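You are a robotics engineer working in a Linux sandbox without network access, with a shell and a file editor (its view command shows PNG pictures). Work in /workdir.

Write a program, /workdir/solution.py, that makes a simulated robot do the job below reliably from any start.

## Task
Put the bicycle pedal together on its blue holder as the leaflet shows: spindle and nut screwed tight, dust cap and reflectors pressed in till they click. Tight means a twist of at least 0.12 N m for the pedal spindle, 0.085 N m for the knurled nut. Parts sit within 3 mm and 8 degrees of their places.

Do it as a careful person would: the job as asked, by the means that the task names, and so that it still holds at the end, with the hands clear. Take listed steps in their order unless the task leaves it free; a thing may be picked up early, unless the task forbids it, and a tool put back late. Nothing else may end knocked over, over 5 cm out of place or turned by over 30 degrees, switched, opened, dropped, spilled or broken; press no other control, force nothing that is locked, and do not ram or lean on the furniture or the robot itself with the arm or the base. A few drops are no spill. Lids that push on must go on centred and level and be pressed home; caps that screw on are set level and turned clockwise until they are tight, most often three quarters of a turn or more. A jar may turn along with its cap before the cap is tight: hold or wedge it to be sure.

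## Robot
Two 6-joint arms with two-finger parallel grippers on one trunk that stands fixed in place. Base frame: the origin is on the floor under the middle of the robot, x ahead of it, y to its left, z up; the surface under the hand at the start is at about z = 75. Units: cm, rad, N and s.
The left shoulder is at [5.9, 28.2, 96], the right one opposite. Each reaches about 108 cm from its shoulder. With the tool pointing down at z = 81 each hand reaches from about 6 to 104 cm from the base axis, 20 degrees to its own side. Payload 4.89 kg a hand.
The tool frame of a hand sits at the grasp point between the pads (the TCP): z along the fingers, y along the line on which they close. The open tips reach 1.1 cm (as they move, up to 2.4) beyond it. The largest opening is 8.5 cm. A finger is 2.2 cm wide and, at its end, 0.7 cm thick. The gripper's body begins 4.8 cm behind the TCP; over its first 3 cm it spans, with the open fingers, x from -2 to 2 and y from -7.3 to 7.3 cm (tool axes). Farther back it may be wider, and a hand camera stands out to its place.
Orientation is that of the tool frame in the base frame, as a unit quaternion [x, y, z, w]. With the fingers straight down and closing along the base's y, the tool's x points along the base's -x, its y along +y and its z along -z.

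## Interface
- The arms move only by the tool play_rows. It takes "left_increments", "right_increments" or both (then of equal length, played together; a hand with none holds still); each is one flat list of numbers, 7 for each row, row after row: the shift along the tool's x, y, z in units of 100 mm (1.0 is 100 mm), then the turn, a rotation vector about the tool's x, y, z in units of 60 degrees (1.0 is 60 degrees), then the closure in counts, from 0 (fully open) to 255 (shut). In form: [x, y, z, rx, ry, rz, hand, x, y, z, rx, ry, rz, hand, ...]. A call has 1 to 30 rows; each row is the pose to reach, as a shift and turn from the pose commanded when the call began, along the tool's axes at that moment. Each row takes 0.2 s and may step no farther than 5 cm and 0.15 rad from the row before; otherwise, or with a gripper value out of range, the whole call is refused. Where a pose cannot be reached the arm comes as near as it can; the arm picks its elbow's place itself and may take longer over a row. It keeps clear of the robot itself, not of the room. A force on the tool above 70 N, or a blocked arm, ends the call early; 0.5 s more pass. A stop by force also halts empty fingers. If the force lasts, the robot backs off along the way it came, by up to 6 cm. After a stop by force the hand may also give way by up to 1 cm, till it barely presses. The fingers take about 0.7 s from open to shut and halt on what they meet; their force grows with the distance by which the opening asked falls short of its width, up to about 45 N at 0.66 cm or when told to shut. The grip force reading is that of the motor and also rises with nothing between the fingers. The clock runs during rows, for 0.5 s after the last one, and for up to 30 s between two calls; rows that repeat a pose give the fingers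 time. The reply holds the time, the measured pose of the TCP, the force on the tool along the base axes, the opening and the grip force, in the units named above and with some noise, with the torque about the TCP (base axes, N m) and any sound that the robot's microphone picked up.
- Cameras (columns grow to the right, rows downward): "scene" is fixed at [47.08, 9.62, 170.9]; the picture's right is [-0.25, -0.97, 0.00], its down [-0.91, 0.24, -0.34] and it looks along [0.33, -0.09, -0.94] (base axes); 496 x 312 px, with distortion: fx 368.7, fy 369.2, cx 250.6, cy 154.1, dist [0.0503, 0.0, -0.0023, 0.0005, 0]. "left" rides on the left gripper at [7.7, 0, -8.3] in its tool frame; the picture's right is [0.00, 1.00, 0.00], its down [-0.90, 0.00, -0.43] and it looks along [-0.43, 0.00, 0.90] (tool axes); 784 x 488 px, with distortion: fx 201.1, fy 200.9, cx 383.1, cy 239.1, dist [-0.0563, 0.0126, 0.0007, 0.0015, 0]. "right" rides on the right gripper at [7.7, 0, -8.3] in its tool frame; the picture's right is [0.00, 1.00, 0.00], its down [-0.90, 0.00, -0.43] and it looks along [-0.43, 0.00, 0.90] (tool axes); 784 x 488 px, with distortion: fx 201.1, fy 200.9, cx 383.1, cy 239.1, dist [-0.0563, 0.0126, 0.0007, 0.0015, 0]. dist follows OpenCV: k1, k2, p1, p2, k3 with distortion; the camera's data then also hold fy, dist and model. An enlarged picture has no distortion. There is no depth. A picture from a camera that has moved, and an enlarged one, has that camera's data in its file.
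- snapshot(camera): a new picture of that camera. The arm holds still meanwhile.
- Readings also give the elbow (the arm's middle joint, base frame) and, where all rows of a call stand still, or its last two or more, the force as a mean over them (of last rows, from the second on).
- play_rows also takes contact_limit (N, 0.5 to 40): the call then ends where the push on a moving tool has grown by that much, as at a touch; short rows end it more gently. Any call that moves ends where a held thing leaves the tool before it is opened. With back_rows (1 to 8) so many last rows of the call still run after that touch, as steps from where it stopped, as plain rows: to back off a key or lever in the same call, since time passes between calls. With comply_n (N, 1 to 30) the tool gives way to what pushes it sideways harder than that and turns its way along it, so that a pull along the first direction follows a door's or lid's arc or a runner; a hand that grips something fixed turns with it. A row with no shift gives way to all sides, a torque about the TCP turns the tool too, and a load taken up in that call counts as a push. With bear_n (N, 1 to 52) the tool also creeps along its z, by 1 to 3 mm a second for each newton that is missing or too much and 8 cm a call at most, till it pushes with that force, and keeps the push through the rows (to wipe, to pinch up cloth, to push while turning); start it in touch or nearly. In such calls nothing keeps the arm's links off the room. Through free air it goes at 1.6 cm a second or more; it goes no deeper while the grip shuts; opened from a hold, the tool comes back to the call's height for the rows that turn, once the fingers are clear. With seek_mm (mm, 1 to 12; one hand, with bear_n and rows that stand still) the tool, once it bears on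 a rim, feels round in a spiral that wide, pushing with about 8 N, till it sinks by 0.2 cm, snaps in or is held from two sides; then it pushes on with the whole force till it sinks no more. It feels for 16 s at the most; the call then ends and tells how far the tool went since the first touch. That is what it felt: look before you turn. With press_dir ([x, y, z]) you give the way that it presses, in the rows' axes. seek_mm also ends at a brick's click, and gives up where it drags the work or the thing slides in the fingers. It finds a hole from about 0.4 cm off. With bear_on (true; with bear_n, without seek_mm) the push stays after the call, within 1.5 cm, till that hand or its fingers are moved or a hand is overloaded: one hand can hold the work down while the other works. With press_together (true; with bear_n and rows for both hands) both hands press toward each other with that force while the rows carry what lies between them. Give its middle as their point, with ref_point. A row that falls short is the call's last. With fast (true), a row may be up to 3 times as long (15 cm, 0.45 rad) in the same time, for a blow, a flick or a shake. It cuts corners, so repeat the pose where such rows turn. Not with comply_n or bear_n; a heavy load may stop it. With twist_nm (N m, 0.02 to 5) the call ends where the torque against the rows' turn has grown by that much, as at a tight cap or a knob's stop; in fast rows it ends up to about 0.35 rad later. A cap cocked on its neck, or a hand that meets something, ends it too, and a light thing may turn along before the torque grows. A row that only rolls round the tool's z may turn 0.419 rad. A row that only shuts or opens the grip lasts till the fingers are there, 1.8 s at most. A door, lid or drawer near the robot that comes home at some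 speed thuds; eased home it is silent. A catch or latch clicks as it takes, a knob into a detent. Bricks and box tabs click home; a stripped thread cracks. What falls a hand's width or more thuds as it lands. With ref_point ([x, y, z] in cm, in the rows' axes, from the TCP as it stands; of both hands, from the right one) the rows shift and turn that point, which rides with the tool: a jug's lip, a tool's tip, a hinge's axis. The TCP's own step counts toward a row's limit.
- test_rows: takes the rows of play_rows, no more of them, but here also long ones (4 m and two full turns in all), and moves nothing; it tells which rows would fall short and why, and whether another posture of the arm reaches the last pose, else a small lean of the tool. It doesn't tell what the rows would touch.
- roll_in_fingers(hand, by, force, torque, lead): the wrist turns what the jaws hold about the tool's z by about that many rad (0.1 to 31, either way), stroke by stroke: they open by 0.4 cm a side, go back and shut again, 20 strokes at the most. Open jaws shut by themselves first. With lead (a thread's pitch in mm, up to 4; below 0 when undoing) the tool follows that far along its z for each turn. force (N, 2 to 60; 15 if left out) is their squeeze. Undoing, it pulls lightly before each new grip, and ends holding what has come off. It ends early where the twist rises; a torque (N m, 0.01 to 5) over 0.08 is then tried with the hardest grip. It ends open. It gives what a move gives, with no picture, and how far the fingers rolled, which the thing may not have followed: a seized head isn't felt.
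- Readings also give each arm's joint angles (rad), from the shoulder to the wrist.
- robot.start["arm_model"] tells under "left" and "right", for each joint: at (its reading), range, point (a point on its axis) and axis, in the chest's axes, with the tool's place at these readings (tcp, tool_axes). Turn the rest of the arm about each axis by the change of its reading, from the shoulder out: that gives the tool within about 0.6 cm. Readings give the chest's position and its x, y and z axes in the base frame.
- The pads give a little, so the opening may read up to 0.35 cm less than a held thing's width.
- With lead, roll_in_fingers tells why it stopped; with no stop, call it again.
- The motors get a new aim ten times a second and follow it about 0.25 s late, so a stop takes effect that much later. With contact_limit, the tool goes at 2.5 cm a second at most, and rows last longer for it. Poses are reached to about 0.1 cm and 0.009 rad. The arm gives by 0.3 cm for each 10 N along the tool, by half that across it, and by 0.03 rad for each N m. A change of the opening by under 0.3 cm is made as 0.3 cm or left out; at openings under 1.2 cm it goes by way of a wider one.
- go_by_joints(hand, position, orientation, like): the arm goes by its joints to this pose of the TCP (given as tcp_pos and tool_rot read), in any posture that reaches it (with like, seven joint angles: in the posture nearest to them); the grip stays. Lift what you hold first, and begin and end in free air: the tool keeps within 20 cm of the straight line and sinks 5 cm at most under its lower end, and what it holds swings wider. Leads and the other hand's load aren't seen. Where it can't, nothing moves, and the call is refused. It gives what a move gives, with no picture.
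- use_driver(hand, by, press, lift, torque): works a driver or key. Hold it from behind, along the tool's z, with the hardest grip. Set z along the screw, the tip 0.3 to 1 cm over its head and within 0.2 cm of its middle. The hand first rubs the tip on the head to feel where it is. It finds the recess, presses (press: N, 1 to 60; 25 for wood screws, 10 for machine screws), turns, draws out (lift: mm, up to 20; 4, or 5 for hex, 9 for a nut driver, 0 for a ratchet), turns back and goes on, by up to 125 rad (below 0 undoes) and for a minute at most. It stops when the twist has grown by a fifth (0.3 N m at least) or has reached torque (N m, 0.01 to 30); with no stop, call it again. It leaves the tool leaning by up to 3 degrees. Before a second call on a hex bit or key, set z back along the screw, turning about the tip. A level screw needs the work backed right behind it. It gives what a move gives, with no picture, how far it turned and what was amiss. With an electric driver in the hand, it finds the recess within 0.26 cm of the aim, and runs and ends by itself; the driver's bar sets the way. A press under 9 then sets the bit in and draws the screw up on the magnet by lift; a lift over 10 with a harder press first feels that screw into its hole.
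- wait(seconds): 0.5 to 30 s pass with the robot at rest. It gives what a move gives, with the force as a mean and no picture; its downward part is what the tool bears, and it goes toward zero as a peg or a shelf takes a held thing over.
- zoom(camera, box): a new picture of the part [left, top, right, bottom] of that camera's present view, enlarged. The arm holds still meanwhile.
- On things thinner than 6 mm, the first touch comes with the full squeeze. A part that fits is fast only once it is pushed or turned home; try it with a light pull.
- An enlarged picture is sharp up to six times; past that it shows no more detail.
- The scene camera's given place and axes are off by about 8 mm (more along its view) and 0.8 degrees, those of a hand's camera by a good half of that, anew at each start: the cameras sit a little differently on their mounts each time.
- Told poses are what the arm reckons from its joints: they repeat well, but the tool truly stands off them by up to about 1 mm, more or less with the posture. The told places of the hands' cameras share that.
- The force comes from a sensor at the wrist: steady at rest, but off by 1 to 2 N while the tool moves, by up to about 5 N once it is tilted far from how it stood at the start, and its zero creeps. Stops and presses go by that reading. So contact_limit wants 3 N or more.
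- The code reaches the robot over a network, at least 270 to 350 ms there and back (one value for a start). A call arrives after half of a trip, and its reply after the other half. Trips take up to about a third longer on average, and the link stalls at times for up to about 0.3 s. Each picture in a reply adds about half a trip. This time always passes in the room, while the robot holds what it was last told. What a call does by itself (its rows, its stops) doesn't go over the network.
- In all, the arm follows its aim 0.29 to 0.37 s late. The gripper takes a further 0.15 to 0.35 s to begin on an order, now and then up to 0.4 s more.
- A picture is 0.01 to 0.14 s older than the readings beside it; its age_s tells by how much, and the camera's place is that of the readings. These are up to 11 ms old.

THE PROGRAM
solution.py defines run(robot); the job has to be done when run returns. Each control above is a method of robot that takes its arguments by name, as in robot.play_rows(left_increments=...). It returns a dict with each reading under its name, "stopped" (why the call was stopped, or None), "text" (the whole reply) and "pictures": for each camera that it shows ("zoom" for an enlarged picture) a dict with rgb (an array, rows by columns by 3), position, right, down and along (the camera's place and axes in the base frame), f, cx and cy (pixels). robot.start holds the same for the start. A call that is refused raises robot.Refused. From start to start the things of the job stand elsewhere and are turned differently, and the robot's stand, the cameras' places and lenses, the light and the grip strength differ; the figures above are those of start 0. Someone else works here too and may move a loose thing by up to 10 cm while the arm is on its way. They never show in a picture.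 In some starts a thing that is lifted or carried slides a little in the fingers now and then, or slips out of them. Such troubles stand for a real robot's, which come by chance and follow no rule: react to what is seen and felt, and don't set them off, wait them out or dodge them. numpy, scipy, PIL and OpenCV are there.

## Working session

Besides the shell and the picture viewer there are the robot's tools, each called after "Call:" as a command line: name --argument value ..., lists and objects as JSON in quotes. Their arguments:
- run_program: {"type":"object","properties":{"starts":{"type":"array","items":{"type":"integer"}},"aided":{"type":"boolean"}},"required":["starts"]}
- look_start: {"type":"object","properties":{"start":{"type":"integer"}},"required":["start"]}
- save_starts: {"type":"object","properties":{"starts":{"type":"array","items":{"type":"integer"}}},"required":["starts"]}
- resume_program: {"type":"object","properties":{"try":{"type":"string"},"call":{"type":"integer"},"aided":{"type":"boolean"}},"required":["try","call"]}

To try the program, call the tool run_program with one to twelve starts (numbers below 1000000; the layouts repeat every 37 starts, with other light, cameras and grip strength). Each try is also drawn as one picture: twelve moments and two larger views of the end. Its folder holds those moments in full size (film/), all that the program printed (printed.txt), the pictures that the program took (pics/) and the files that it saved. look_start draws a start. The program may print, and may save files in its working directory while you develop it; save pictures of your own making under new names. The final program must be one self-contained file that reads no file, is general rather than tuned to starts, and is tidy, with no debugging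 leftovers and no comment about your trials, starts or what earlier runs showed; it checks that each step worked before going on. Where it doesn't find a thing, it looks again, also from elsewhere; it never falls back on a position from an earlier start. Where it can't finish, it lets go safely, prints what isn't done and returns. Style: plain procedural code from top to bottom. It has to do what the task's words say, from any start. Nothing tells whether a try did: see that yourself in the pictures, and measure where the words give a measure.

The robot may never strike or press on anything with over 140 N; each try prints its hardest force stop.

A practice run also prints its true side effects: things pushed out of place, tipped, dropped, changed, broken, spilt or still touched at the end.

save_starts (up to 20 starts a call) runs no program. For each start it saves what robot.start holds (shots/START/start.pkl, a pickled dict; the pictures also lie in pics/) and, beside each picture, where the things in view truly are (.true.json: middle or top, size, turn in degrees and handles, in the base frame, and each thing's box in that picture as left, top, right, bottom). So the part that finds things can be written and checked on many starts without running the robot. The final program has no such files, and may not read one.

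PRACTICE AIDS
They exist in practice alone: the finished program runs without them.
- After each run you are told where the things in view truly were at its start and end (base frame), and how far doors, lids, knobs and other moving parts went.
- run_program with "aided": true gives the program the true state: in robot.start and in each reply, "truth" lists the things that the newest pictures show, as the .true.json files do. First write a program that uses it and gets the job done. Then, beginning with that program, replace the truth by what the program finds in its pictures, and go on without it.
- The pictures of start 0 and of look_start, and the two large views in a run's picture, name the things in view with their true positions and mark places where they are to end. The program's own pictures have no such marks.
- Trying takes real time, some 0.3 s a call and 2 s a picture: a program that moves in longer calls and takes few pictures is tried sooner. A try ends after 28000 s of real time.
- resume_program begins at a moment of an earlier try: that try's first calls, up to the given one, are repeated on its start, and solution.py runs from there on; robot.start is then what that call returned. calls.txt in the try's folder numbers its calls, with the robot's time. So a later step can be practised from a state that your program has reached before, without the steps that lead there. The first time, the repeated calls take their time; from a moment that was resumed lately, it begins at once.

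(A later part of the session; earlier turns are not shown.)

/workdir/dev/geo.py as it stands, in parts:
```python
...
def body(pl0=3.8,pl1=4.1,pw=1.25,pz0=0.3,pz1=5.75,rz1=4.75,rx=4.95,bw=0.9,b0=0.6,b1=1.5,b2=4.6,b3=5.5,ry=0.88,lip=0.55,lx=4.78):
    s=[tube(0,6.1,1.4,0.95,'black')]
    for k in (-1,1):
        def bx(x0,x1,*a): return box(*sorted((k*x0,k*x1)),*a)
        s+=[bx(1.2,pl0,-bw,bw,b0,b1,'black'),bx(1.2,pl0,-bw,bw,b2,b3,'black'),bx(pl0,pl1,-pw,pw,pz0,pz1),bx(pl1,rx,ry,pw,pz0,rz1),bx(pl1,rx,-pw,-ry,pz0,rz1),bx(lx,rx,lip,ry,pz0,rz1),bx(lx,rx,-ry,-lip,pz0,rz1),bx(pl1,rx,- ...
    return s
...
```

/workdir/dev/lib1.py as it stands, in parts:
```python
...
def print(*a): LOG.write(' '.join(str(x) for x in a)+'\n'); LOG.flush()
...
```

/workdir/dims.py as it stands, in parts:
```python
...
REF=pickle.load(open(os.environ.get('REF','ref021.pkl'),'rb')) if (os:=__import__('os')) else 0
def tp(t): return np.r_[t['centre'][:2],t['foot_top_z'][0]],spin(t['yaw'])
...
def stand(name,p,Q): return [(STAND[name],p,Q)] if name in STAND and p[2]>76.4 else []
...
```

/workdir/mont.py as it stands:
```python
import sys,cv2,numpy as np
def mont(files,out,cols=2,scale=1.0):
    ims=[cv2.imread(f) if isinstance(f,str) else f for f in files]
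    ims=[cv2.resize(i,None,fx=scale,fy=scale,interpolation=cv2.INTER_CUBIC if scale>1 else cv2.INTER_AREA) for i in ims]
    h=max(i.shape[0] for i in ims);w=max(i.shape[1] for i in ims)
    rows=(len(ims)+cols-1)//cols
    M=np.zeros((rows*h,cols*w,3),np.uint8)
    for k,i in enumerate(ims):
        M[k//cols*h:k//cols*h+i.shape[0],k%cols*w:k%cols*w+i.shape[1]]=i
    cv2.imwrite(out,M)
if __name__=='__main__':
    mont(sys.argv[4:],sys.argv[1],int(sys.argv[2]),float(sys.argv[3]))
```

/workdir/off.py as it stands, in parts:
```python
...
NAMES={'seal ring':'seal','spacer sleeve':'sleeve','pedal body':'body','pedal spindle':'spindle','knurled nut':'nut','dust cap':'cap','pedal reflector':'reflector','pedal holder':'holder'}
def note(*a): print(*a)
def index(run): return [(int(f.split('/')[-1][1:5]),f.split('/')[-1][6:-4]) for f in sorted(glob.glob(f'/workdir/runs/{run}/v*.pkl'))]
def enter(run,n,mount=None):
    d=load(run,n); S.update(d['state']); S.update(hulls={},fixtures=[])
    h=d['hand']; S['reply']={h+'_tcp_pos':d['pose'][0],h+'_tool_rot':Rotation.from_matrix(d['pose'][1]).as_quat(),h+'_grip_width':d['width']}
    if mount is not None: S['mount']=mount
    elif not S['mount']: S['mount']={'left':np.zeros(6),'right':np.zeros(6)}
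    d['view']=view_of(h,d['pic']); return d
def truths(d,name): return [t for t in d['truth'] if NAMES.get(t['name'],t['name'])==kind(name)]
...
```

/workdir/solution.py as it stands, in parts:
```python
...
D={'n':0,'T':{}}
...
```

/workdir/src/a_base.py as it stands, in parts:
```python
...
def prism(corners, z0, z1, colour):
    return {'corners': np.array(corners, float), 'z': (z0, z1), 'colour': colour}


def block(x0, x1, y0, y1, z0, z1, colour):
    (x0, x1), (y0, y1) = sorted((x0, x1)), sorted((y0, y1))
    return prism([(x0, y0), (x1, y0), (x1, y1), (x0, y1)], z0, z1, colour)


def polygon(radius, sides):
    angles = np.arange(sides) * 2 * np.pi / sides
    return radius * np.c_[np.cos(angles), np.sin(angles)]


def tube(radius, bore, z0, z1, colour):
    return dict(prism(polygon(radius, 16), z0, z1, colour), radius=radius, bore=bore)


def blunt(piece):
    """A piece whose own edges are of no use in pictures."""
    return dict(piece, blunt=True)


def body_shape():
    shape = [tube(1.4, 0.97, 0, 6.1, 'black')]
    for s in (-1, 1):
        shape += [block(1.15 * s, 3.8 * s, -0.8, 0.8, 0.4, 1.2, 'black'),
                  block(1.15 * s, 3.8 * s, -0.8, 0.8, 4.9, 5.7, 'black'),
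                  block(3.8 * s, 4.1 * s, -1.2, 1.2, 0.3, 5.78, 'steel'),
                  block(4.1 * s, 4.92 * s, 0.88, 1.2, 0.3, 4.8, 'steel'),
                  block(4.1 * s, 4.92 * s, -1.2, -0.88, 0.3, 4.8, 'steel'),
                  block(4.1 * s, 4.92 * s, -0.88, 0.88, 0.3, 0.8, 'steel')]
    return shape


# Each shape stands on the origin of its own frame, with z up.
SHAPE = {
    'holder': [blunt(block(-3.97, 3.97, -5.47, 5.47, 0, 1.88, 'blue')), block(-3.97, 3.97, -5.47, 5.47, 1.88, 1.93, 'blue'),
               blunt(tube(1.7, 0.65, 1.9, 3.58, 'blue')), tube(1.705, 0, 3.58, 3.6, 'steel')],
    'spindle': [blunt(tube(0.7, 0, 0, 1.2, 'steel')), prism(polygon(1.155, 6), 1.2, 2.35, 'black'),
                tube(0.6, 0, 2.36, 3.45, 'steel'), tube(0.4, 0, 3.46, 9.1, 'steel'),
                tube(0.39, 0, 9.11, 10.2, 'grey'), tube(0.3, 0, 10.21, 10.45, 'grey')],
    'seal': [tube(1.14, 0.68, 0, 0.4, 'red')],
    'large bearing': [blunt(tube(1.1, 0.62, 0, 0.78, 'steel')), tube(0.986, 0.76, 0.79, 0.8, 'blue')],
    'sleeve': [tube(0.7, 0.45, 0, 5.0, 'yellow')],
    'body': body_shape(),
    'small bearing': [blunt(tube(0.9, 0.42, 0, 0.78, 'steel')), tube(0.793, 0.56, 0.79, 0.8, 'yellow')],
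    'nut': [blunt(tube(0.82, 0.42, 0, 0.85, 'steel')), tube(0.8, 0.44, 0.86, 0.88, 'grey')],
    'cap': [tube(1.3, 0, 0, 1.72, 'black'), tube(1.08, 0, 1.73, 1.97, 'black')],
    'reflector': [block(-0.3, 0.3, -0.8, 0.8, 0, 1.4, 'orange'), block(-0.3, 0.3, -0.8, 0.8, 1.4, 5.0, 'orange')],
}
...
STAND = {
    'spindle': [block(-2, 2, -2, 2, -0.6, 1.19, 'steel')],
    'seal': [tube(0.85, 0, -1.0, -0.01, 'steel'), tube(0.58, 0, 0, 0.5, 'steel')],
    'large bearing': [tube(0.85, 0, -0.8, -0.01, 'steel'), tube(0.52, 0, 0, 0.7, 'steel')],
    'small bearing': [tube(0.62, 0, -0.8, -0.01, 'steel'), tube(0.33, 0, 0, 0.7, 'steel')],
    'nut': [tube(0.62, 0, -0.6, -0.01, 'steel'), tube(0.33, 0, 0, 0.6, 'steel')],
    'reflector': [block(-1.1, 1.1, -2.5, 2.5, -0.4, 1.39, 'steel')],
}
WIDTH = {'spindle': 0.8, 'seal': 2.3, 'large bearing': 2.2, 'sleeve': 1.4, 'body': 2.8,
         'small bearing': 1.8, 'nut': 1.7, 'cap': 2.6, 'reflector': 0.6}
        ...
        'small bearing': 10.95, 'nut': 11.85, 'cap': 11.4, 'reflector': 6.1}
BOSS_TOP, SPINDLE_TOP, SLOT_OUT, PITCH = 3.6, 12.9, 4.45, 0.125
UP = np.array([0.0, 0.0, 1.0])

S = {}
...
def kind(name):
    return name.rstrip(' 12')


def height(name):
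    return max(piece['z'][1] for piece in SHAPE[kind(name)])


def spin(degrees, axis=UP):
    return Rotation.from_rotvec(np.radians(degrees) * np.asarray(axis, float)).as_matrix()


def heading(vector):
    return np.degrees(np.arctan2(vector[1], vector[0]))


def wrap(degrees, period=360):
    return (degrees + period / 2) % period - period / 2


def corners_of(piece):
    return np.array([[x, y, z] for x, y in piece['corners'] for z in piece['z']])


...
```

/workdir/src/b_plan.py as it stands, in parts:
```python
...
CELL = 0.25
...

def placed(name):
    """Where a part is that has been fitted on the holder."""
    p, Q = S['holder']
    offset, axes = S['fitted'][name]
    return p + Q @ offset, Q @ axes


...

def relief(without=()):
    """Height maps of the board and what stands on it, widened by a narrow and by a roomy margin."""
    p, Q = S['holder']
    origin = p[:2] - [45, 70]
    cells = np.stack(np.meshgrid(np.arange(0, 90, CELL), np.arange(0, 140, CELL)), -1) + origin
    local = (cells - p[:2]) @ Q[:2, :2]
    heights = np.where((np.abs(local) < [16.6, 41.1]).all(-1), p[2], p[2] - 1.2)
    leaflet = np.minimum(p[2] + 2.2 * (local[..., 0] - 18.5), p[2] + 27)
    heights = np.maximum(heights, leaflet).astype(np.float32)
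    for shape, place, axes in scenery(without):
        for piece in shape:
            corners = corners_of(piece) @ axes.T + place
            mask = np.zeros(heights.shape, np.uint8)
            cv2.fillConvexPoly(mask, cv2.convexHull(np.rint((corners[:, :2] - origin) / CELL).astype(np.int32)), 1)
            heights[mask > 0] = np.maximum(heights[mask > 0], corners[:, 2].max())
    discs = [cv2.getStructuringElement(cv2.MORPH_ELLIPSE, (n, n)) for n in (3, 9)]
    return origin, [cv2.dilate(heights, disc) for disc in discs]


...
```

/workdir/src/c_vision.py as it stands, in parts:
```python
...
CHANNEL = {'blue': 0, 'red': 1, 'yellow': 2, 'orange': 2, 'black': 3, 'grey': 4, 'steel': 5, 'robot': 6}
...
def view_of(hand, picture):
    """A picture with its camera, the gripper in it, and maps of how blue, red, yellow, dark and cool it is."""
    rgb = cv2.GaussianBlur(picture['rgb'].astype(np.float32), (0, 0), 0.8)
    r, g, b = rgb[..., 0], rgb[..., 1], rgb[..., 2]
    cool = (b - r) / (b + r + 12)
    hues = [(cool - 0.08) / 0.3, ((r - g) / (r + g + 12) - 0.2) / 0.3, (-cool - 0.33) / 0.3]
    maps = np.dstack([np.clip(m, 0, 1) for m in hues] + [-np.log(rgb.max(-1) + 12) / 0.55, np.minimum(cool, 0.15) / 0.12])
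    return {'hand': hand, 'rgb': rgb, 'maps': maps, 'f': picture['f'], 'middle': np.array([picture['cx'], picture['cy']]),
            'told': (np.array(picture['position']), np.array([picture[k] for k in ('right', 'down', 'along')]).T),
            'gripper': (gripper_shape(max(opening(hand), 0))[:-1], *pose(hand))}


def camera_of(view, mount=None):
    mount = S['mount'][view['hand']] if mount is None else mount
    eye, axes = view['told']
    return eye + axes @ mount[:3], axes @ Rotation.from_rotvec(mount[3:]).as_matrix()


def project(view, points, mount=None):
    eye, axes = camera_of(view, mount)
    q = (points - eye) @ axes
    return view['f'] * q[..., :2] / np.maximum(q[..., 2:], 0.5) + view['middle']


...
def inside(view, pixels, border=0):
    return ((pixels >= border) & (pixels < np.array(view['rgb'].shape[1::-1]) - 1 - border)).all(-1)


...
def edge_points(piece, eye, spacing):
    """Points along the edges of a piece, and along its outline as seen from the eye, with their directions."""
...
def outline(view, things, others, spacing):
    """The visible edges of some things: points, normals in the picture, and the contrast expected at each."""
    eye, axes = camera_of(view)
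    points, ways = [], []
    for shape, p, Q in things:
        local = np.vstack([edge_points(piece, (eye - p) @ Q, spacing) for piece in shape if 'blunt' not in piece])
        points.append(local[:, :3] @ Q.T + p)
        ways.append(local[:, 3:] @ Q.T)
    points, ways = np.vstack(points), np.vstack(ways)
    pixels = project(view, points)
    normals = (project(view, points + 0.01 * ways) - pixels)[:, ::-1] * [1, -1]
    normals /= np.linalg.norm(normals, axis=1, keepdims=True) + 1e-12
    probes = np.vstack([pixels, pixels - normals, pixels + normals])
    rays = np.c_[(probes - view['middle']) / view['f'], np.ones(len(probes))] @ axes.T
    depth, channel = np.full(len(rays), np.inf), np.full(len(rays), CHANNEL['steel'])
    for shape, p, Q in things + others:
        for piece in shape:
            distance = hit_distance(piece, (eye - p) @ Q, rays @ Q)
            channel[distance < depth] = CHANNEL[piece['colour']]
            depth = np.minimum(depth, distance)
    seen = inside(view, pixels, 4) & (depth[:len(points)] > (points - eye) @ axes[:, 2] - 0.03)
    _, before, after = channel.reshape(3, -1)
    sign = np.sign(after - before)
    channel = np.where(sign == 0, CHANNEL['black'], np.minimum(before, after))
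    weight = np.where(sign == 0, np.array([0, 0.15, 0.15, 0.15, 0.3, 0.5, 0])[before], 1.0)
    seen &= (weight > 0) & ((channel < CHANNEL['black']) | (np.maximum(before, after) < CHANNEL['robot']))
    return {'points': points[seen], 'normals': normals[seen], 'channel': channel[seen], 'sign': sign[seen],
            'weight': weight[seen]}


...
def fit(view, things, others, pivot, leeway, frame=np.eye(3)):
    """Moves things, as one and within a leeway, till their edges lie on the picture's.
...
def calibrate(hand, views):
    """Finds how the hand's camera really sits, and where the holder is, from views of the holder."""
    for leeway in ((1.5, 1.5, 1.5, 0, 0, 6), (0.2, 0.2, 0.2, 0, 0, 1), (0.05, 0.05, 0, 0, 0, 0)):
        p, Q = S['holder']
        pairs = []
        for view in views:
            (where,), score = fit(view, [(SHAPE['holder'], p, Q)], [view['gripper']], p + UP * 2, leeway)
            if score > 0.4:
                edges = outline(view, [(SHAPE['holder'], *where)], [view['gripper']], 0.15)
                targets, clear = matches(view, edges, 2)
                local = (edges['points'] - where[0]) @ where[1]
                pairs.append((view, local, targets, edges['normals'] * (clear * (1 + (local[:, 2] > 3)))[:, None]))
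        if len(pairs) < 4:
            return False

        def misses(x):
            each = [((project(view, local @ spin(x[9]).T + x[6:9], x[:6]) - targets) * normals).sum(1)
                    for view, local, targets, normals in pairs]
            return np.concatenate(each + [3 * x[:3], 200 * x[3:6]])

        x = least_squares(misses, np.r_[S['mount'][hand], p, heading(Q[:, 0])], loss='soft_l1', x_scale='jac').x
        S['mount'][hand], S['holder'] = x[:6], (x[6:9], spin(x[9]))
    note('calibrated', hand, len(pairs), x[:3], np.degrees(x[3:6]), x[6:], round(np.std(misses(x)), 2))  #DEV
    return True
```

```bash
cd /workdir; python3 - <<'E'
s=open('src/c_vision.py').read()
s=s.replace("(-cool - 0.33) / 0.3]","(-cool - 0.22) / 0.28]")
open('src/c_vision.py','w').write(s)
s=open('src/a_base.py').read()
s=s.replace("prism(polygon(1.155, 6), 1.2, 2.35, 'black')","prism(polygon(1.13, 6), 1.19, 2.37, 'black')")
s=s.replace("tube(0.6, 0, 2.36, 3.45, 'steel'), tube(0.4, 0, 3.46, 9.1, 'steel'),","tube(0.6, 0, 2.38, 3.4, 'steel'), tube(0.395, 0, 3.41, 9.2, 'steel'),")
s=s.replace("tube(0.39, 0, 9.11, 10.2, 'grey'), tube(0.3, 0, 10.21, 10.45, 'grey')","tube(0.385, 0, 9.21, 10.22, 'grey'), tube(0.305, 0, 10.23, 10.45, 'grey')")
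s=s.replace("-0.6, 1.19, 'steel')]","-0.6, 1.18, 'steel')]")
s=s.replace("tube(1.14, 0.68, 0, 0.4, 'red')","tube(1.129, 0.66, 0.01, 0.38, 'red')").replace("tube(0.986, 0.76,","tube(0.991, 0.76,").replace("tube(0.8, 0.44, 0.86, 0.88, 'grey')","tube(0.81, 0.426, 0.86, 0.87, 'grey')")
s=s.replace("tube(1.3, 0, 0, 1.72, 'black'), tube(1.08, 0, 1.73, 1.97, 'black')","tube(1.28, 0, 0, 1.71, 'black'), tube(1.09, 0, 1.72, 1.97, 'black')")
s=s.replace("block(-0.3, 0.3, -0.8, 0.8, 0, 1.4, 'orange'), block(-0.3, 0.3, -0.8, 0.8, 1.4, 5.0, 'orange')","block(-0.28, 0.28, -0.79, 0.79, 0, 1.3, 'orange'), block(-0.28, 0.28, -0.79, 0.79, 1.3, 4.98, 'orange')").replace("-0.4, 1.39, 'steel')","-0.4, 1.29, 'steel')")
a=s.index("def body_shape"); b=s.index("# Each shape stands")
s=s[:a]+"""def body_shape():
    shape = [tube(1.385, 1.0, 0, 6.1, 'black')]
    for s in (-1, 1):
        shape += [block(1.2 * s, 3.8 * s, -0.775, 0.775, 0.39, 1.19, 'black'),
                  block(1.2 * s, 3.8 * s, -0.775, 0.775, 4.91, 5.72, 'black'),
                  block(3.8 * s, 4.1 * s, -1.14, 1.14, 0.3, 5.78, 'steel'),
                  block(4.1 * s, 4.92 * s, 0.87, 1.14, 0.3, 4.81, 'steel'),
                  block(4.1 * s, 4.92 * s, -1.14, -0.87, 0.3, 4.81, 'steel'),
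                  block(4.1 * s, 4.92 * s, -0.87, 0.87, 0.3, 0.8, 'steel')]
    return shape


"""+s[b:]
open('src/a_base.py','w').write(s)
E
python3 dims.py 'small bearing' sleeve body spindle reflector seal | grep -v '^   [0-9]* [0-9]* [lr] err.*XX'
```

```text
   0 260 l err [-0.05  0.09 -0.05] yaw 0.0 score 0.93
   0 263 l err [-0.07  0.1  -0.05] yaw 0.0 score 0.93
   6 292 r err [-0.11  0.11 -0.18] yaw 0.0 score 0.91
   6 295 r err [-0.19  0.11 -0.24] yaw 0.0 score 0.87
   19 243 l err [ 0.12 -0.04  0.01] yaw 0.0 score 0.93
   19 246 l err [ 0.11 -0.03  0.03] yaw 0.0 score 0.93
   1 244 l err [-0.03  0.08 -0.11] yaw 0.0 score 0.91
   1 247 l err [-0.02  0.06 -0.05] yaw 0.0 score 0.92
small bearing resid 0.60 -> 0.41 r0.56->0.563 r0.793->0.786 z0.79->0.792 z0.8->0.792
   z after [ 0.01  0.01 -0.06 -0.09  0.04  0.06 -0.01  0.01]
   0 225 l err [-0.13  0.07 -0.2 ] yaw 0.0 score 0.85
   0 228 l err [-0.13  0.06 -0.15] yaw 0.0 score 0.85
   6 257 r err [-0.27  0.13 -0.51] yaw -0.0 score 0.61
   6 260 r err [-0.22  0.12 -0.37] yaw 0.0 score 0.73
   19 207 l err [-0.08 -0.06 -0.26] yaw 0.0 score 0.79
   19 210 l err [-0.02 -0.05 -0.14] yaw 0.0 score 0.85
   1 210 l err [-0.24  0.08 -0.47] yaw -0.0 score 0.66
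   1 213 l err [-0.21  0.09 -0.32] yaw -0.0 score 0.72
sleeve resid 0.77 -> 0.82 r0.45->0.414 r0.7->0.681 z0.0->0.031 z5.0->4.944
   z after [ 0.05  0.05 -0.09 -0.09  0.03  0.07 -0.06 -0.05]
   0 242 r err [-0.04  0.04  0.04] yaw -0.4 score 0.61
   0 245 r err [0.   0.11 0.05] yaw 0.0 score 0.60
   6 274 l err [-0.07 -0.03 -0.01] yaw 0.0 score 0.55
   6 277 l err [-0.08 -0.05  0.  ] yaw 0.1 score 0.50
   19 225 r err [-0.06 -0.02 -0.01] yaw -0.5 score 0.66
   19 228 r err [-0.02 -0.04  0.04] yaw -1.0 score 0.67
   1 227 r err [0.03 0.02 0.03] yaw -0.1 score 0.49
   1 230 r err [0.05 0.01 0.04] yaw -0.1 score 0.50
body resid 1.37 -> 1.28 r1.0->1.011 r1.385->1.384 x1.2->1.269 x3.8->3.808 x4.1->4.109 x4.92->4.956 y0.775->0.759 y0.87->0.863 y1.14->1.126 z0.0->-0.005 z0.3->0.301 z0.39->0.387 z0.8->0.798 z1.19->1.178 z4.81->4.804 z4.91->4.933 z5.72->5.760 z5.78->5.779 z6.1->6.103
   z after [ 0.04  0.04  0.    0.01 -0.01  0.02  0.03  0.03]
   0 44 l err [0.05 0.1  0.16] yaw 3.2 score 0.50
   0 47 l err [0.04 0.1  0.1 ] yaw 2.5 score 0.56
   6 44 l err [-0.09 -0.05  0.11] yaw 0.2 score 0.42
   6 47 l err [-0.07 -0.02  0.13] yaw 3.0 score 0.42
   19 35 l err [ 0.12 -0.04  0.05] yaw -0.0 score 0.52
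   19 38 l err [ 0.2  -0.04  0.2 ] yaw 1.7 score 0.49
   1 35 l err [-0.05  0.11 -0.02] yaw 2.0 score 0.48
   1 38 l err [-0.01  0.1   0.  ] yaw -1.5 score 0.54
spindle resid 1.45 -> 1.43 h1.0->0.987 r0.305->0.309 r0.385->0.385 r0.395->0.394 r0.6->0.605 z1.19->1.163 z2.37->2.399 z2.38->2.372 z3.4->3.350 z3.41->3.412 z9.2->9.259 z9.21->9.252 z10.22->10.237 z10.23->10.220 z10.45->10.443
   z after [ 0.03  0.04  0.04  0.06 -0.01  0.03 -0.   -0.  ]
   0 483 r err [0.43 0.06 0.55] yaw 0.6 score 0.62
   0 486 r err [0.35 0.09 0.28] yaw -0.4 score 0.66
   0 507 r err [0.45 0.09 0.38] yaw -0.4 score 0.65
   0 510 r err [0.39 0.11 0.24] yaw -0.2 score 0.68
reflector resid 1.52 -> 1.24 x0.28->0.293 y0.79->0.846 z0.0->0.000 z1.3->1.296 z4.98->4.966
   z after [ 0.   -0.05 -0.02 -0.01]
   0 165 l err [0.05 0.05 0.05] yaw 0.0 score 0.86
   0 168 l err [-0.04  0.06  0.  ] yaw 0.0 score 0.85
   6 195 r err [-0.13  0.12 -0.08] yaw 0.0 score 0.86
   6 198 r err [-0.2   0.14 -0.09] yaw 0.0 score 0.85
   19 159 l err [ 0.18 -0.04  0.04] yaw 0.0 score 0.88
   19 162 l err [ 0.13 -0.03  0.  ] yaw 0.0 score 0.88
   1 156 l err [ 0.    0.07 -0.05] yaw 0.0 score 0.85
   1 159 l err [-0.01  0.07 -0.04] yaw 0.0 score 0.84
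seal resid 0.72 -> 0.68 r0.66->0.655 r1.129->1.132 z0.01->0.010 z0.38->0.369
   z after [ 0.05  0.02 -0.04 -0.06  0.03  0.   -0.03 -0.02]
```

```bash
cd /workdir; python3 - <<'E'
s=open('src/a_base.py').read()
s=s.replace("tube(0.793, 0.56, 0.79, 0.8, 'yellow')","tube(0.786, 0.563, 0.79, 0.8, 'yellow')").replace("tube(0.7, 0.45, 0, 5.0, 'yellow')","tube(0.682, 0.43, 0.03, 4.96, 'yellow')")
s=s.replace("block(-0.28, 0.28, -0.79, 0.79, 0, 1.3, 'orange'), block(-0.28, 0.28, -0.79, 0.79, 1.3, 4.98, 'orange')","block(-0.29, 0.29, -0.8, 0.8, 0, 1.35, 'orange'), block(-0.29, 0.29, -0.8, 0.8, 1.35, 4.98, 'orange')").replace("-0.4, 1.29, 'steel')","-0.4, 1.34, 'steel')")
s=s.replace("BOSS_TOP, SPINDLE_TOP, SLOT_OUT, PITCH = 3.6, 12.9, 4.45, 0.125","BOSS_TOP, SPINDLE_TOP, SLOT_OUT, PITCH = 3.6, 12.9, 4.45, 0.125\nTABLE, BOARD = 75.0, np.array([16.5, 41.0, 1.2])")
open('src/a_base.py','w').write(s)

s=open('src/b_plan.py').read()
a=s.index("def placed(name)"); b=s.index("def relief(")
s=s[:a]+'''def carrier(name):
    """The frame in which a fitted part keeps its place: the reflectors turn with the body."""
    return (S['holder'][0], placed('body')[1]) if kind(name) == 'reflector' else S['holder']


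def placed(name):
    """Where a part is that has been fitted on the holder."""
    p, Q = carrier(name)
    offset, axes = S['fitted'][name]
    return p + Q @ offset, Q @ axes


def stand_of(name, p, Q):
    """The peg or block that a loose part rests on, if it does."""
    raised = Q[2, 2] > 0.9 and p[2] > S['holder'][0][2] + 0.22
    return [blunt(piece) for piece in STAND.get(kind(name), []) if raised]


def scenery(without=()):
    """Everything known on the board, as (shape, place, axes)."""
    things = S['fixtures'] + ([(SHAPE['holder'], *S['holder'])] if S['holder'] else [])
    things += [(SHAPE[kind(n)], *placed(n)) for n in S['fitted'] if n not in without]
    return things + [(SHAPE[kind(n)] + stand_of(n, *where), *where) for n, where in S['loose'].items() if n not in without]


'''+s[b:]
s=s.replace("heights = np.where((np.abs(local) < [16.6, 41.1]).all(-1), p[2], p[2] - 1.2)","heights = np.where((np.abs(local) < BOARD[:2]).all(-1), p[2], p[2] - BOARD[2])")
open('src/b_plan.py','w').write(s)

s=open('src/c_vision.py').read()
s=s.replace("""        local = np.vstack([edge_points(piece, (eye - p) @ Q, spacing) for piece in shape if 'blunt' not in piece])""","""        local = np.vstack([edge_points(piece, (eye - p) @ Q, spacing) for piece in shape if 'blunt' not in piece])""")
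s=s.replace("for leeway in ((1.5, 1.5, 1.5, 0, 0, 6),","for leeway in ((2.2, 2.2, 2.0, 0, 0, 6),")
s=s.replace("""        S['mount'][hand], S['holder'] = x[:6], (x[6:9], spin(x[9]))
""","""        S['mount'][hand], S['holder'], S['board'][hand] = x[:6], (x[6:9], spin(x[9])), x[8]
""")
s+='''

# ---------------------------------------------------------------- picking parts out of pictures

# For each thing: the colour that gives it away, and the height on its axis at which that shows.
MARK = {'holder': ('blue', 2.0), 'seal': ('red', 0.3), 'large bearing': ('blue', 0.8), 'reflector': ('orange', 3.0),
        'sleeve': ('yellow', 2.5), 'small bearing': ('yellow', 0.8), 'body': ('black', 3.0), 'cap': ('black', 1.0),
        'spindle': ('black', 1.8), 'nut': ('grey', 0.9)}
SEEN = 0.3


def stain(view, colour):
    """Where a picture has this colour, from 0 to 1."""
    blue, red, yellow, dark, cool = view['maps'].transpose(2, 0, 1)
    r, g, _ = view['rgb'].transpose(2, 0, 1)
    if colour == 'black':
        return np.clip(dark - np.percentile(dark, 30) - 1, 0, 1) * (g - r < 0.09 * (g + r + 12)) * (blue < 0.5)
    if colour == 'grey':
        around = cv2.medianBlur(np.clip(40 * cool + 160, 0, 255).astype(np.uint8), 71) / 40 - 4
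        return np.clip(1.5 * (cool - around) - 0.3, 0, 1) * (dark < np.percentile(dark, 30) + 1.2) * (blue < 0.5)
    if colour == 'orange':
        return yellow * (red < 0.8) * np.clip(0.5 + 4 * red, 0, 1)
    return {'blue': blue, 'red': red * (red > 0.7), 'yellow': yellow * (red < 0.8) * np.clip(1 - 2 * red, 0.5, 1)}[colour]


def leads(view, name, middle, half):
    """The strongest patches of a thing's colour over a level field, where no known thing accounts for them."""
    colour, mark = MARK[kind(name)]
    known = np.zeros(view['rgb'].shape[:2], np.uint8)
    for shape, p, Q in scenery() + [view['gripper']]:
        for piece in shape:
            if CHANNEL[colour] in (CHANNEL[piece['colour']], CHANNEL['black'], CHANNEL['grey']):
                corners = project(view, corners_of(piece) @ Q.T + p)
                cv2.fillConvexPoly(known, cv2.convexHull(np.rint(corners).astype(np.int32)), 1)
    image = stain(view, colour) * (1 - cv2.dilate(known, np.ones((9, 9))))
    ticks = [np.arange(-h, h, CELL) for h in half[:2]]
    cells = np.stack(np.meshgrid(*ticks, [mark]), -1)[:, :, 0] @ middle[1].T + middle[0]
    strength = cv2.remap(image.astype(np.float32), project(view, cells).astype(np.float32), None, cv2.INTER_LINEAR)
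    size = {'holder': 3.0, 'body': 1.2, 'sleeve': 0.8, 'reflector': 0.8}.get(kind(name), 0.55) / CELL
    strength = cv2.GaussianBlur(strength, (0, 0), size)
    peaks = (strength == cv2.dilate(strength, np.ones((int(4 * size) | 1,) * 2))) & (strength > 0.1)
    return sorted(zip(strength[peaks], cells[peaks]), key=lambda lead: -lead[0])[:4]


def resting_ways(name, fallen):
    """How a part may rest, as (axes, height of its origin, the turn after which it looks the same)."""
    k = kind(name)
    if not fallen:
        heights = [0.0] + [-stand[0]['z'][0] for stand in [STAND.get(k)] if stand]
        return [(np.eye(3), z, {'body': 180, 'reflector': 180, 'spindle': 60}.get(k, 0)) for z in heights]
    if k == 'body':
        return [(spin(90, (1, 0, 0)), 1.4, 360)]
    if k == 'spindle':
        return [(spin(94.3, (0, 1, 0)) @ spin(30), 1.18, 360)]
    ways = [(spin(90, (0, 1, 0)), WIDTH[k] / 2, 360 if k == 'cap' or 'bearing' in k or k == 'nut' else 180)]
    return ways + [(spin(180, (1, 0, 0)), height(k), 0)] * (k == 'cap')


def size_up(view, name, sighted, z, axes, reach, swing):
    """Fits a part that rests at a height with its mark in line with a sighted point; gives (score, place, axes)."""
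    eye = camera_of(view)[0]
    mark = axes[:, 2] * MARK[kind(name)][1]
    pivot = eye + (sighted - eye) * (z + mark[2] - eye[2]) / (sighted[2] - eye[2])
    shape = SHAPE[kind(name)] + stand_of(name, pivot - mark, axes)
    ((p, Q),), score = fit(view, [(shape, pivot - mark, axes)], scenery() + [view['gripper']], pivot,
                           (reach, reach, 0, 0, 0, swing))
    ends = project(view, np.array([p, p + Q[:, 2] * height(name)]))
    return score * (0.5 + 0.5 * inside(view, ends, 8).mean()), p, Q


def hunt(views, name, fallen=False, on_table=False):
    """The likeliest place of a part in some pictures, as (score, place, axes)."""
    found = [(0.0, None, None)]
    p, Q = S['holder']
    for view in views:
        floor = S['board'][view['hand']] - BOARD[2] * on_table
        for strength, sighted in leads(view, name, (np.r_[p[:2], floor], Q), BOARD + 14 * on_table):
            reach = 3.0 if height(name) > 4 else 1.0
            for axes, z, period in resting_ways(name, fallen):
                for yaw in np.arange(0, max(period, 1), 30):
                    score, *where = size_up(view, name, sighted, floor + z, spin(yaw) @ axes, reach, 16 * (period > 0))
                    doubt = any(n == kind(name) and np.linalg.norm(where[0] - q) < 1 for n, q in S['mistakes'])
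                    found.append((score * (0.8 + 0.3 * strength) * (1 - 0.4 * doubt), *where))
    note('hunt', name, fallen, len(found), sorted(found, key=lambda option: -option[0])[0][:2])  #DEV
    D['found'] = found  #DEV
    return max(found, key=lambda option: option[0])
'''
open('src/c_vision.py','w').write(s)
s=open('off.py').read()
s=s.replace("S.update(hulls={},fixtures=[])","S.update(hulls={},fixtures=S.get('fixtures') or [],mistakes=[]); S.setdefault('board',{'left':76.2,'right':76.2})").replace("def note(*a): print(*a)","D={}\ndef note(*a): print(*a)")
open('off.py','w').write(s)
E
cat > t8.py <<'E'
from dims import *
import off
off.note=lambda *a:0
ORDER=['seal','large bearing','reflector 1','reflector 2','sleeve','small bearing','body','cap','spindle','nut']
for run in REF:
    ds=[enter(run,n,REF[run][0]) for n,t in index(run) if t=='over'][:4]
    S.update(loose={},fitted={},holder=REF[run][1]['left'])
    for name in ORDER:
        t0=time.time(); sc,p,Q=hunt([d['view'] for d in ds],name)
        ts=sorted([t for d in ds for t in truths(d,name)],key=lambda t:np.linalg.norm(tp(t)[0]-p))
        wrong=[f for f in off.D['found'][1:] if np.linalg.norm(f[1][:2]-p[:2])>2.5]
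        w=max(wrong,key=lambda f:f[0]) if wrong else (0,p)
        print(run[9:],name,'%.2f'%sc,p-tp(ts[0])[0],'yaw %.0f'%wrap(heading(Q[:,0])-ts[0]['yaw'],180),'| other %.2f'%w[0],w[1]-S['holder'][0],len(off.D['found']),'%.1fs'%(time.time()-t0))
        S['loose'][name]=p,Q
E
python3 t8.py
```

```text
0 seal 0.83 [-0.07  0.06  0.  ] yaw -90 | other 0.00 [-6.01 21.98  1.01] 5 0.1s
0 large bearing 0.82 [ 0.55  0.09 -0.8 ] yaw -90 | other 0.00 [ 3.61 29.01  0.01] 5 0.1s
0 reflector 1 0.83 [-0.46 -0.08  0.  ] yaw -6 | other 0.78 [  3.13 -30.1    0.41] 97 2.4s
0 reflector 2 0.78 [-0.44 -0.01  0.  ] yaw -5 | other 0.58 [ 8.26 -1.49  0.01] 73 1.9s
0 sleeve 0.82 [-0.06 -0.17  0.  ] yaw -18 | other 0.31 [ -7.33 -12.49   0.01] 8 0.1s
0 small bearing 0.78 [ 0.19 -0.18 -0.8 ] yaw -90 | other 0.00 [ -5.74 -13.26   0.01] 7 0.1s
0 body 0.58 [-0.2  -0.18  0.  ] yaw -1 | other 0.38 [ 10.54 -21.56   0.01] 97 17.8s
0 cap 0.78 [-0.18  0.    0.  ] yaw -19 | other 0.44 [ 4.62 15.64  0.01] 17 0.4s
0 spindle 0.70 [-0.    0.11  0.  ] yaw -90 | other 0.31 [  8.84 -17.55   0.01] 65 3.9s
0 nut 0.61 [ 0.15  0.11 -0.6 ] yaw -90 | other 0.24 [ 3.43 29.85  0.01] 11 0.3s
6 seal 0.81 [ 0.09 -0.03  0.  ] yaw -90 | other 0.00 [-6.01 22.    1.  ] 5 0.1s
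6 large bearing 0.77 [ 0.72  0.04 -0.8 ] yaw -90 | other 0.00 [ 3.61 29.08  0.  ] 5 0.1s
6 reflector 1 0.84 [0.1  0.35 0.  ] yaw -8 | other 0.83 [  3.5  -29.61   0.4 ] 85 2.6s
6 reflector 2 0.83 [0.11 0.35 0.  ] yaw -8 | other 0.56 [ 3.77 -9.49  0.  ] 61 1.9s
6 sleeve 0.75 [ 0.27 -0.01  0.  ] yaw 30 | other 0.26 [ -7.41 -12.3    0.  ] 6 0.1s
6 small bearing 0.76 [ 0.51 -0.02 -0.8 ] yaw -90 | other 0.00 [ -5.6  -12.98   0.  ] 5 0.1s
6 body 0.40 [-0.04  0.24  0.  ] yaw 2 | other 0.36 [13.49 15.6   0.  ] 91 18.3s
6 cap 0.72 [-0.   -0.11  0.  ] yaw -14 | other 0.39 [ 4.68 15.71  0.  ] 17 0.3s
6 spindle 0.64 [0.19 0.03 0.  ] yaw 88 | other 0.22 [15.27 38.4   0.6 ] 65 3.6s
6 nut 0.44 [ 0.24  0.16 -0.6 ] yaw -90 | other 0.25 [ 3.41 29.93  0.  ] 15 0.3s
19 seal 0.85 [-0.09 -0.07  0.  ] yaw -90 | other 0.00 [-5.95 21.97  1.  ] 5 0.1s
19 large bearing 0.83 [ 0.5  -0.06 -0.8 ] yaw -90 | other 0.00 [ 3.64 28.98 -0.  ] 5 0.1s
19 reflector 1 0.83 [-0.17  0.01  0.  ] yaw -5 | other 0.79 [  3.47 -29.9    0.4 ] 73 2.4s
19 reflector 2 0.79 [-0.16  0.07  0.  ] yaw -5 | other 0.52 [-1.11 19.27  0.4 ] 49 1.6s
19 sleeve 0.81 [-0.1  -0.06  0.  ] yaw 33 | other 0.31 [ -7.15 -12.38  -0.  ] 6 0.1s
19 small bearing 0.78 [ 0.04 -0.05  0.  ] yaw -90 | other 0.01 [ 7.5  -6.59 -0.  ] 9 0.1s
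19 body 0.71 [-0.01 -0.1   0.  ] yaw -1 | other 0.28 [ 10.24 -12.26  -0.  ] 97 18.6s
19 cap 0.81 [-0.03  0.01  0.  ] yaw -84 | other 0.52 [ 4.64 14.   -0.  ] 17 0.4s
19 spindle 0.71 [-0.04 -0.13  0.  ] yaw -87 | other 0.33 [16.17 16.84 -0.  ] 65 3.9s
19 nut 0.62 [-0.03 -0.02  0.  ] yaw -90 | other 0.24 [ 3.49 29.82 -0.  ] 11 0.3s
1 seal 0.83 [0.04 0.07 0.  ] yaw -90 | other 0.00 [-5.97 21.99  0.99] 5 0.1s
1 large bearing 0.78 [ 0.7   0.18 -0.8 ] yaw -90 | other 0.00 [ 3.69 29.1  -0.01] 5 0.1s
1 reflector 1 0.83 [-0.22 -0.02  0.  ] yaw -6 | other 0.62 [  8.26 -30.11   0.39] 61 2.0s
1 reflector 2 0.62 [-0.23 -0.03  0.  ] yaw -6 | other 0.50 [-5.27 18.25  0.39] 49 1.5s
1 sleeve 0.69 [-0.01  0.11  0.  ] yaw 36 | other 0.28 [ -7.94 -13.27  -0.01] 5 0.1s
1 small bearing 0.82 [ 0.44  0.   -0.8 ] yaw -90 | other 0.00 [ -5.57 -13.08  -0.01] 7 0.1s
1 body 0.66 [-0.04 -0.08  0.  ] yaw -0 | other 0.24 [  4.87 -18.97  -0.01] 55 10.3s
1 cap 0.82 [-0.02 -0.01  0.  ] yaw 22 | other 0.52 [  5.99 -17.64  -0.01] 17 0.4s
1 spindle 0.59 [0.2  0.07 0.  ] yaw 85 | other 0.27 [  4.77 -16.14   0.59] 65 3.8s
1 nut 0.46 [-0.05 -0.02  0.  ] yaw -90 | other 0.12 [ 11.98 -40.63   0.59] 23 0.5s
```

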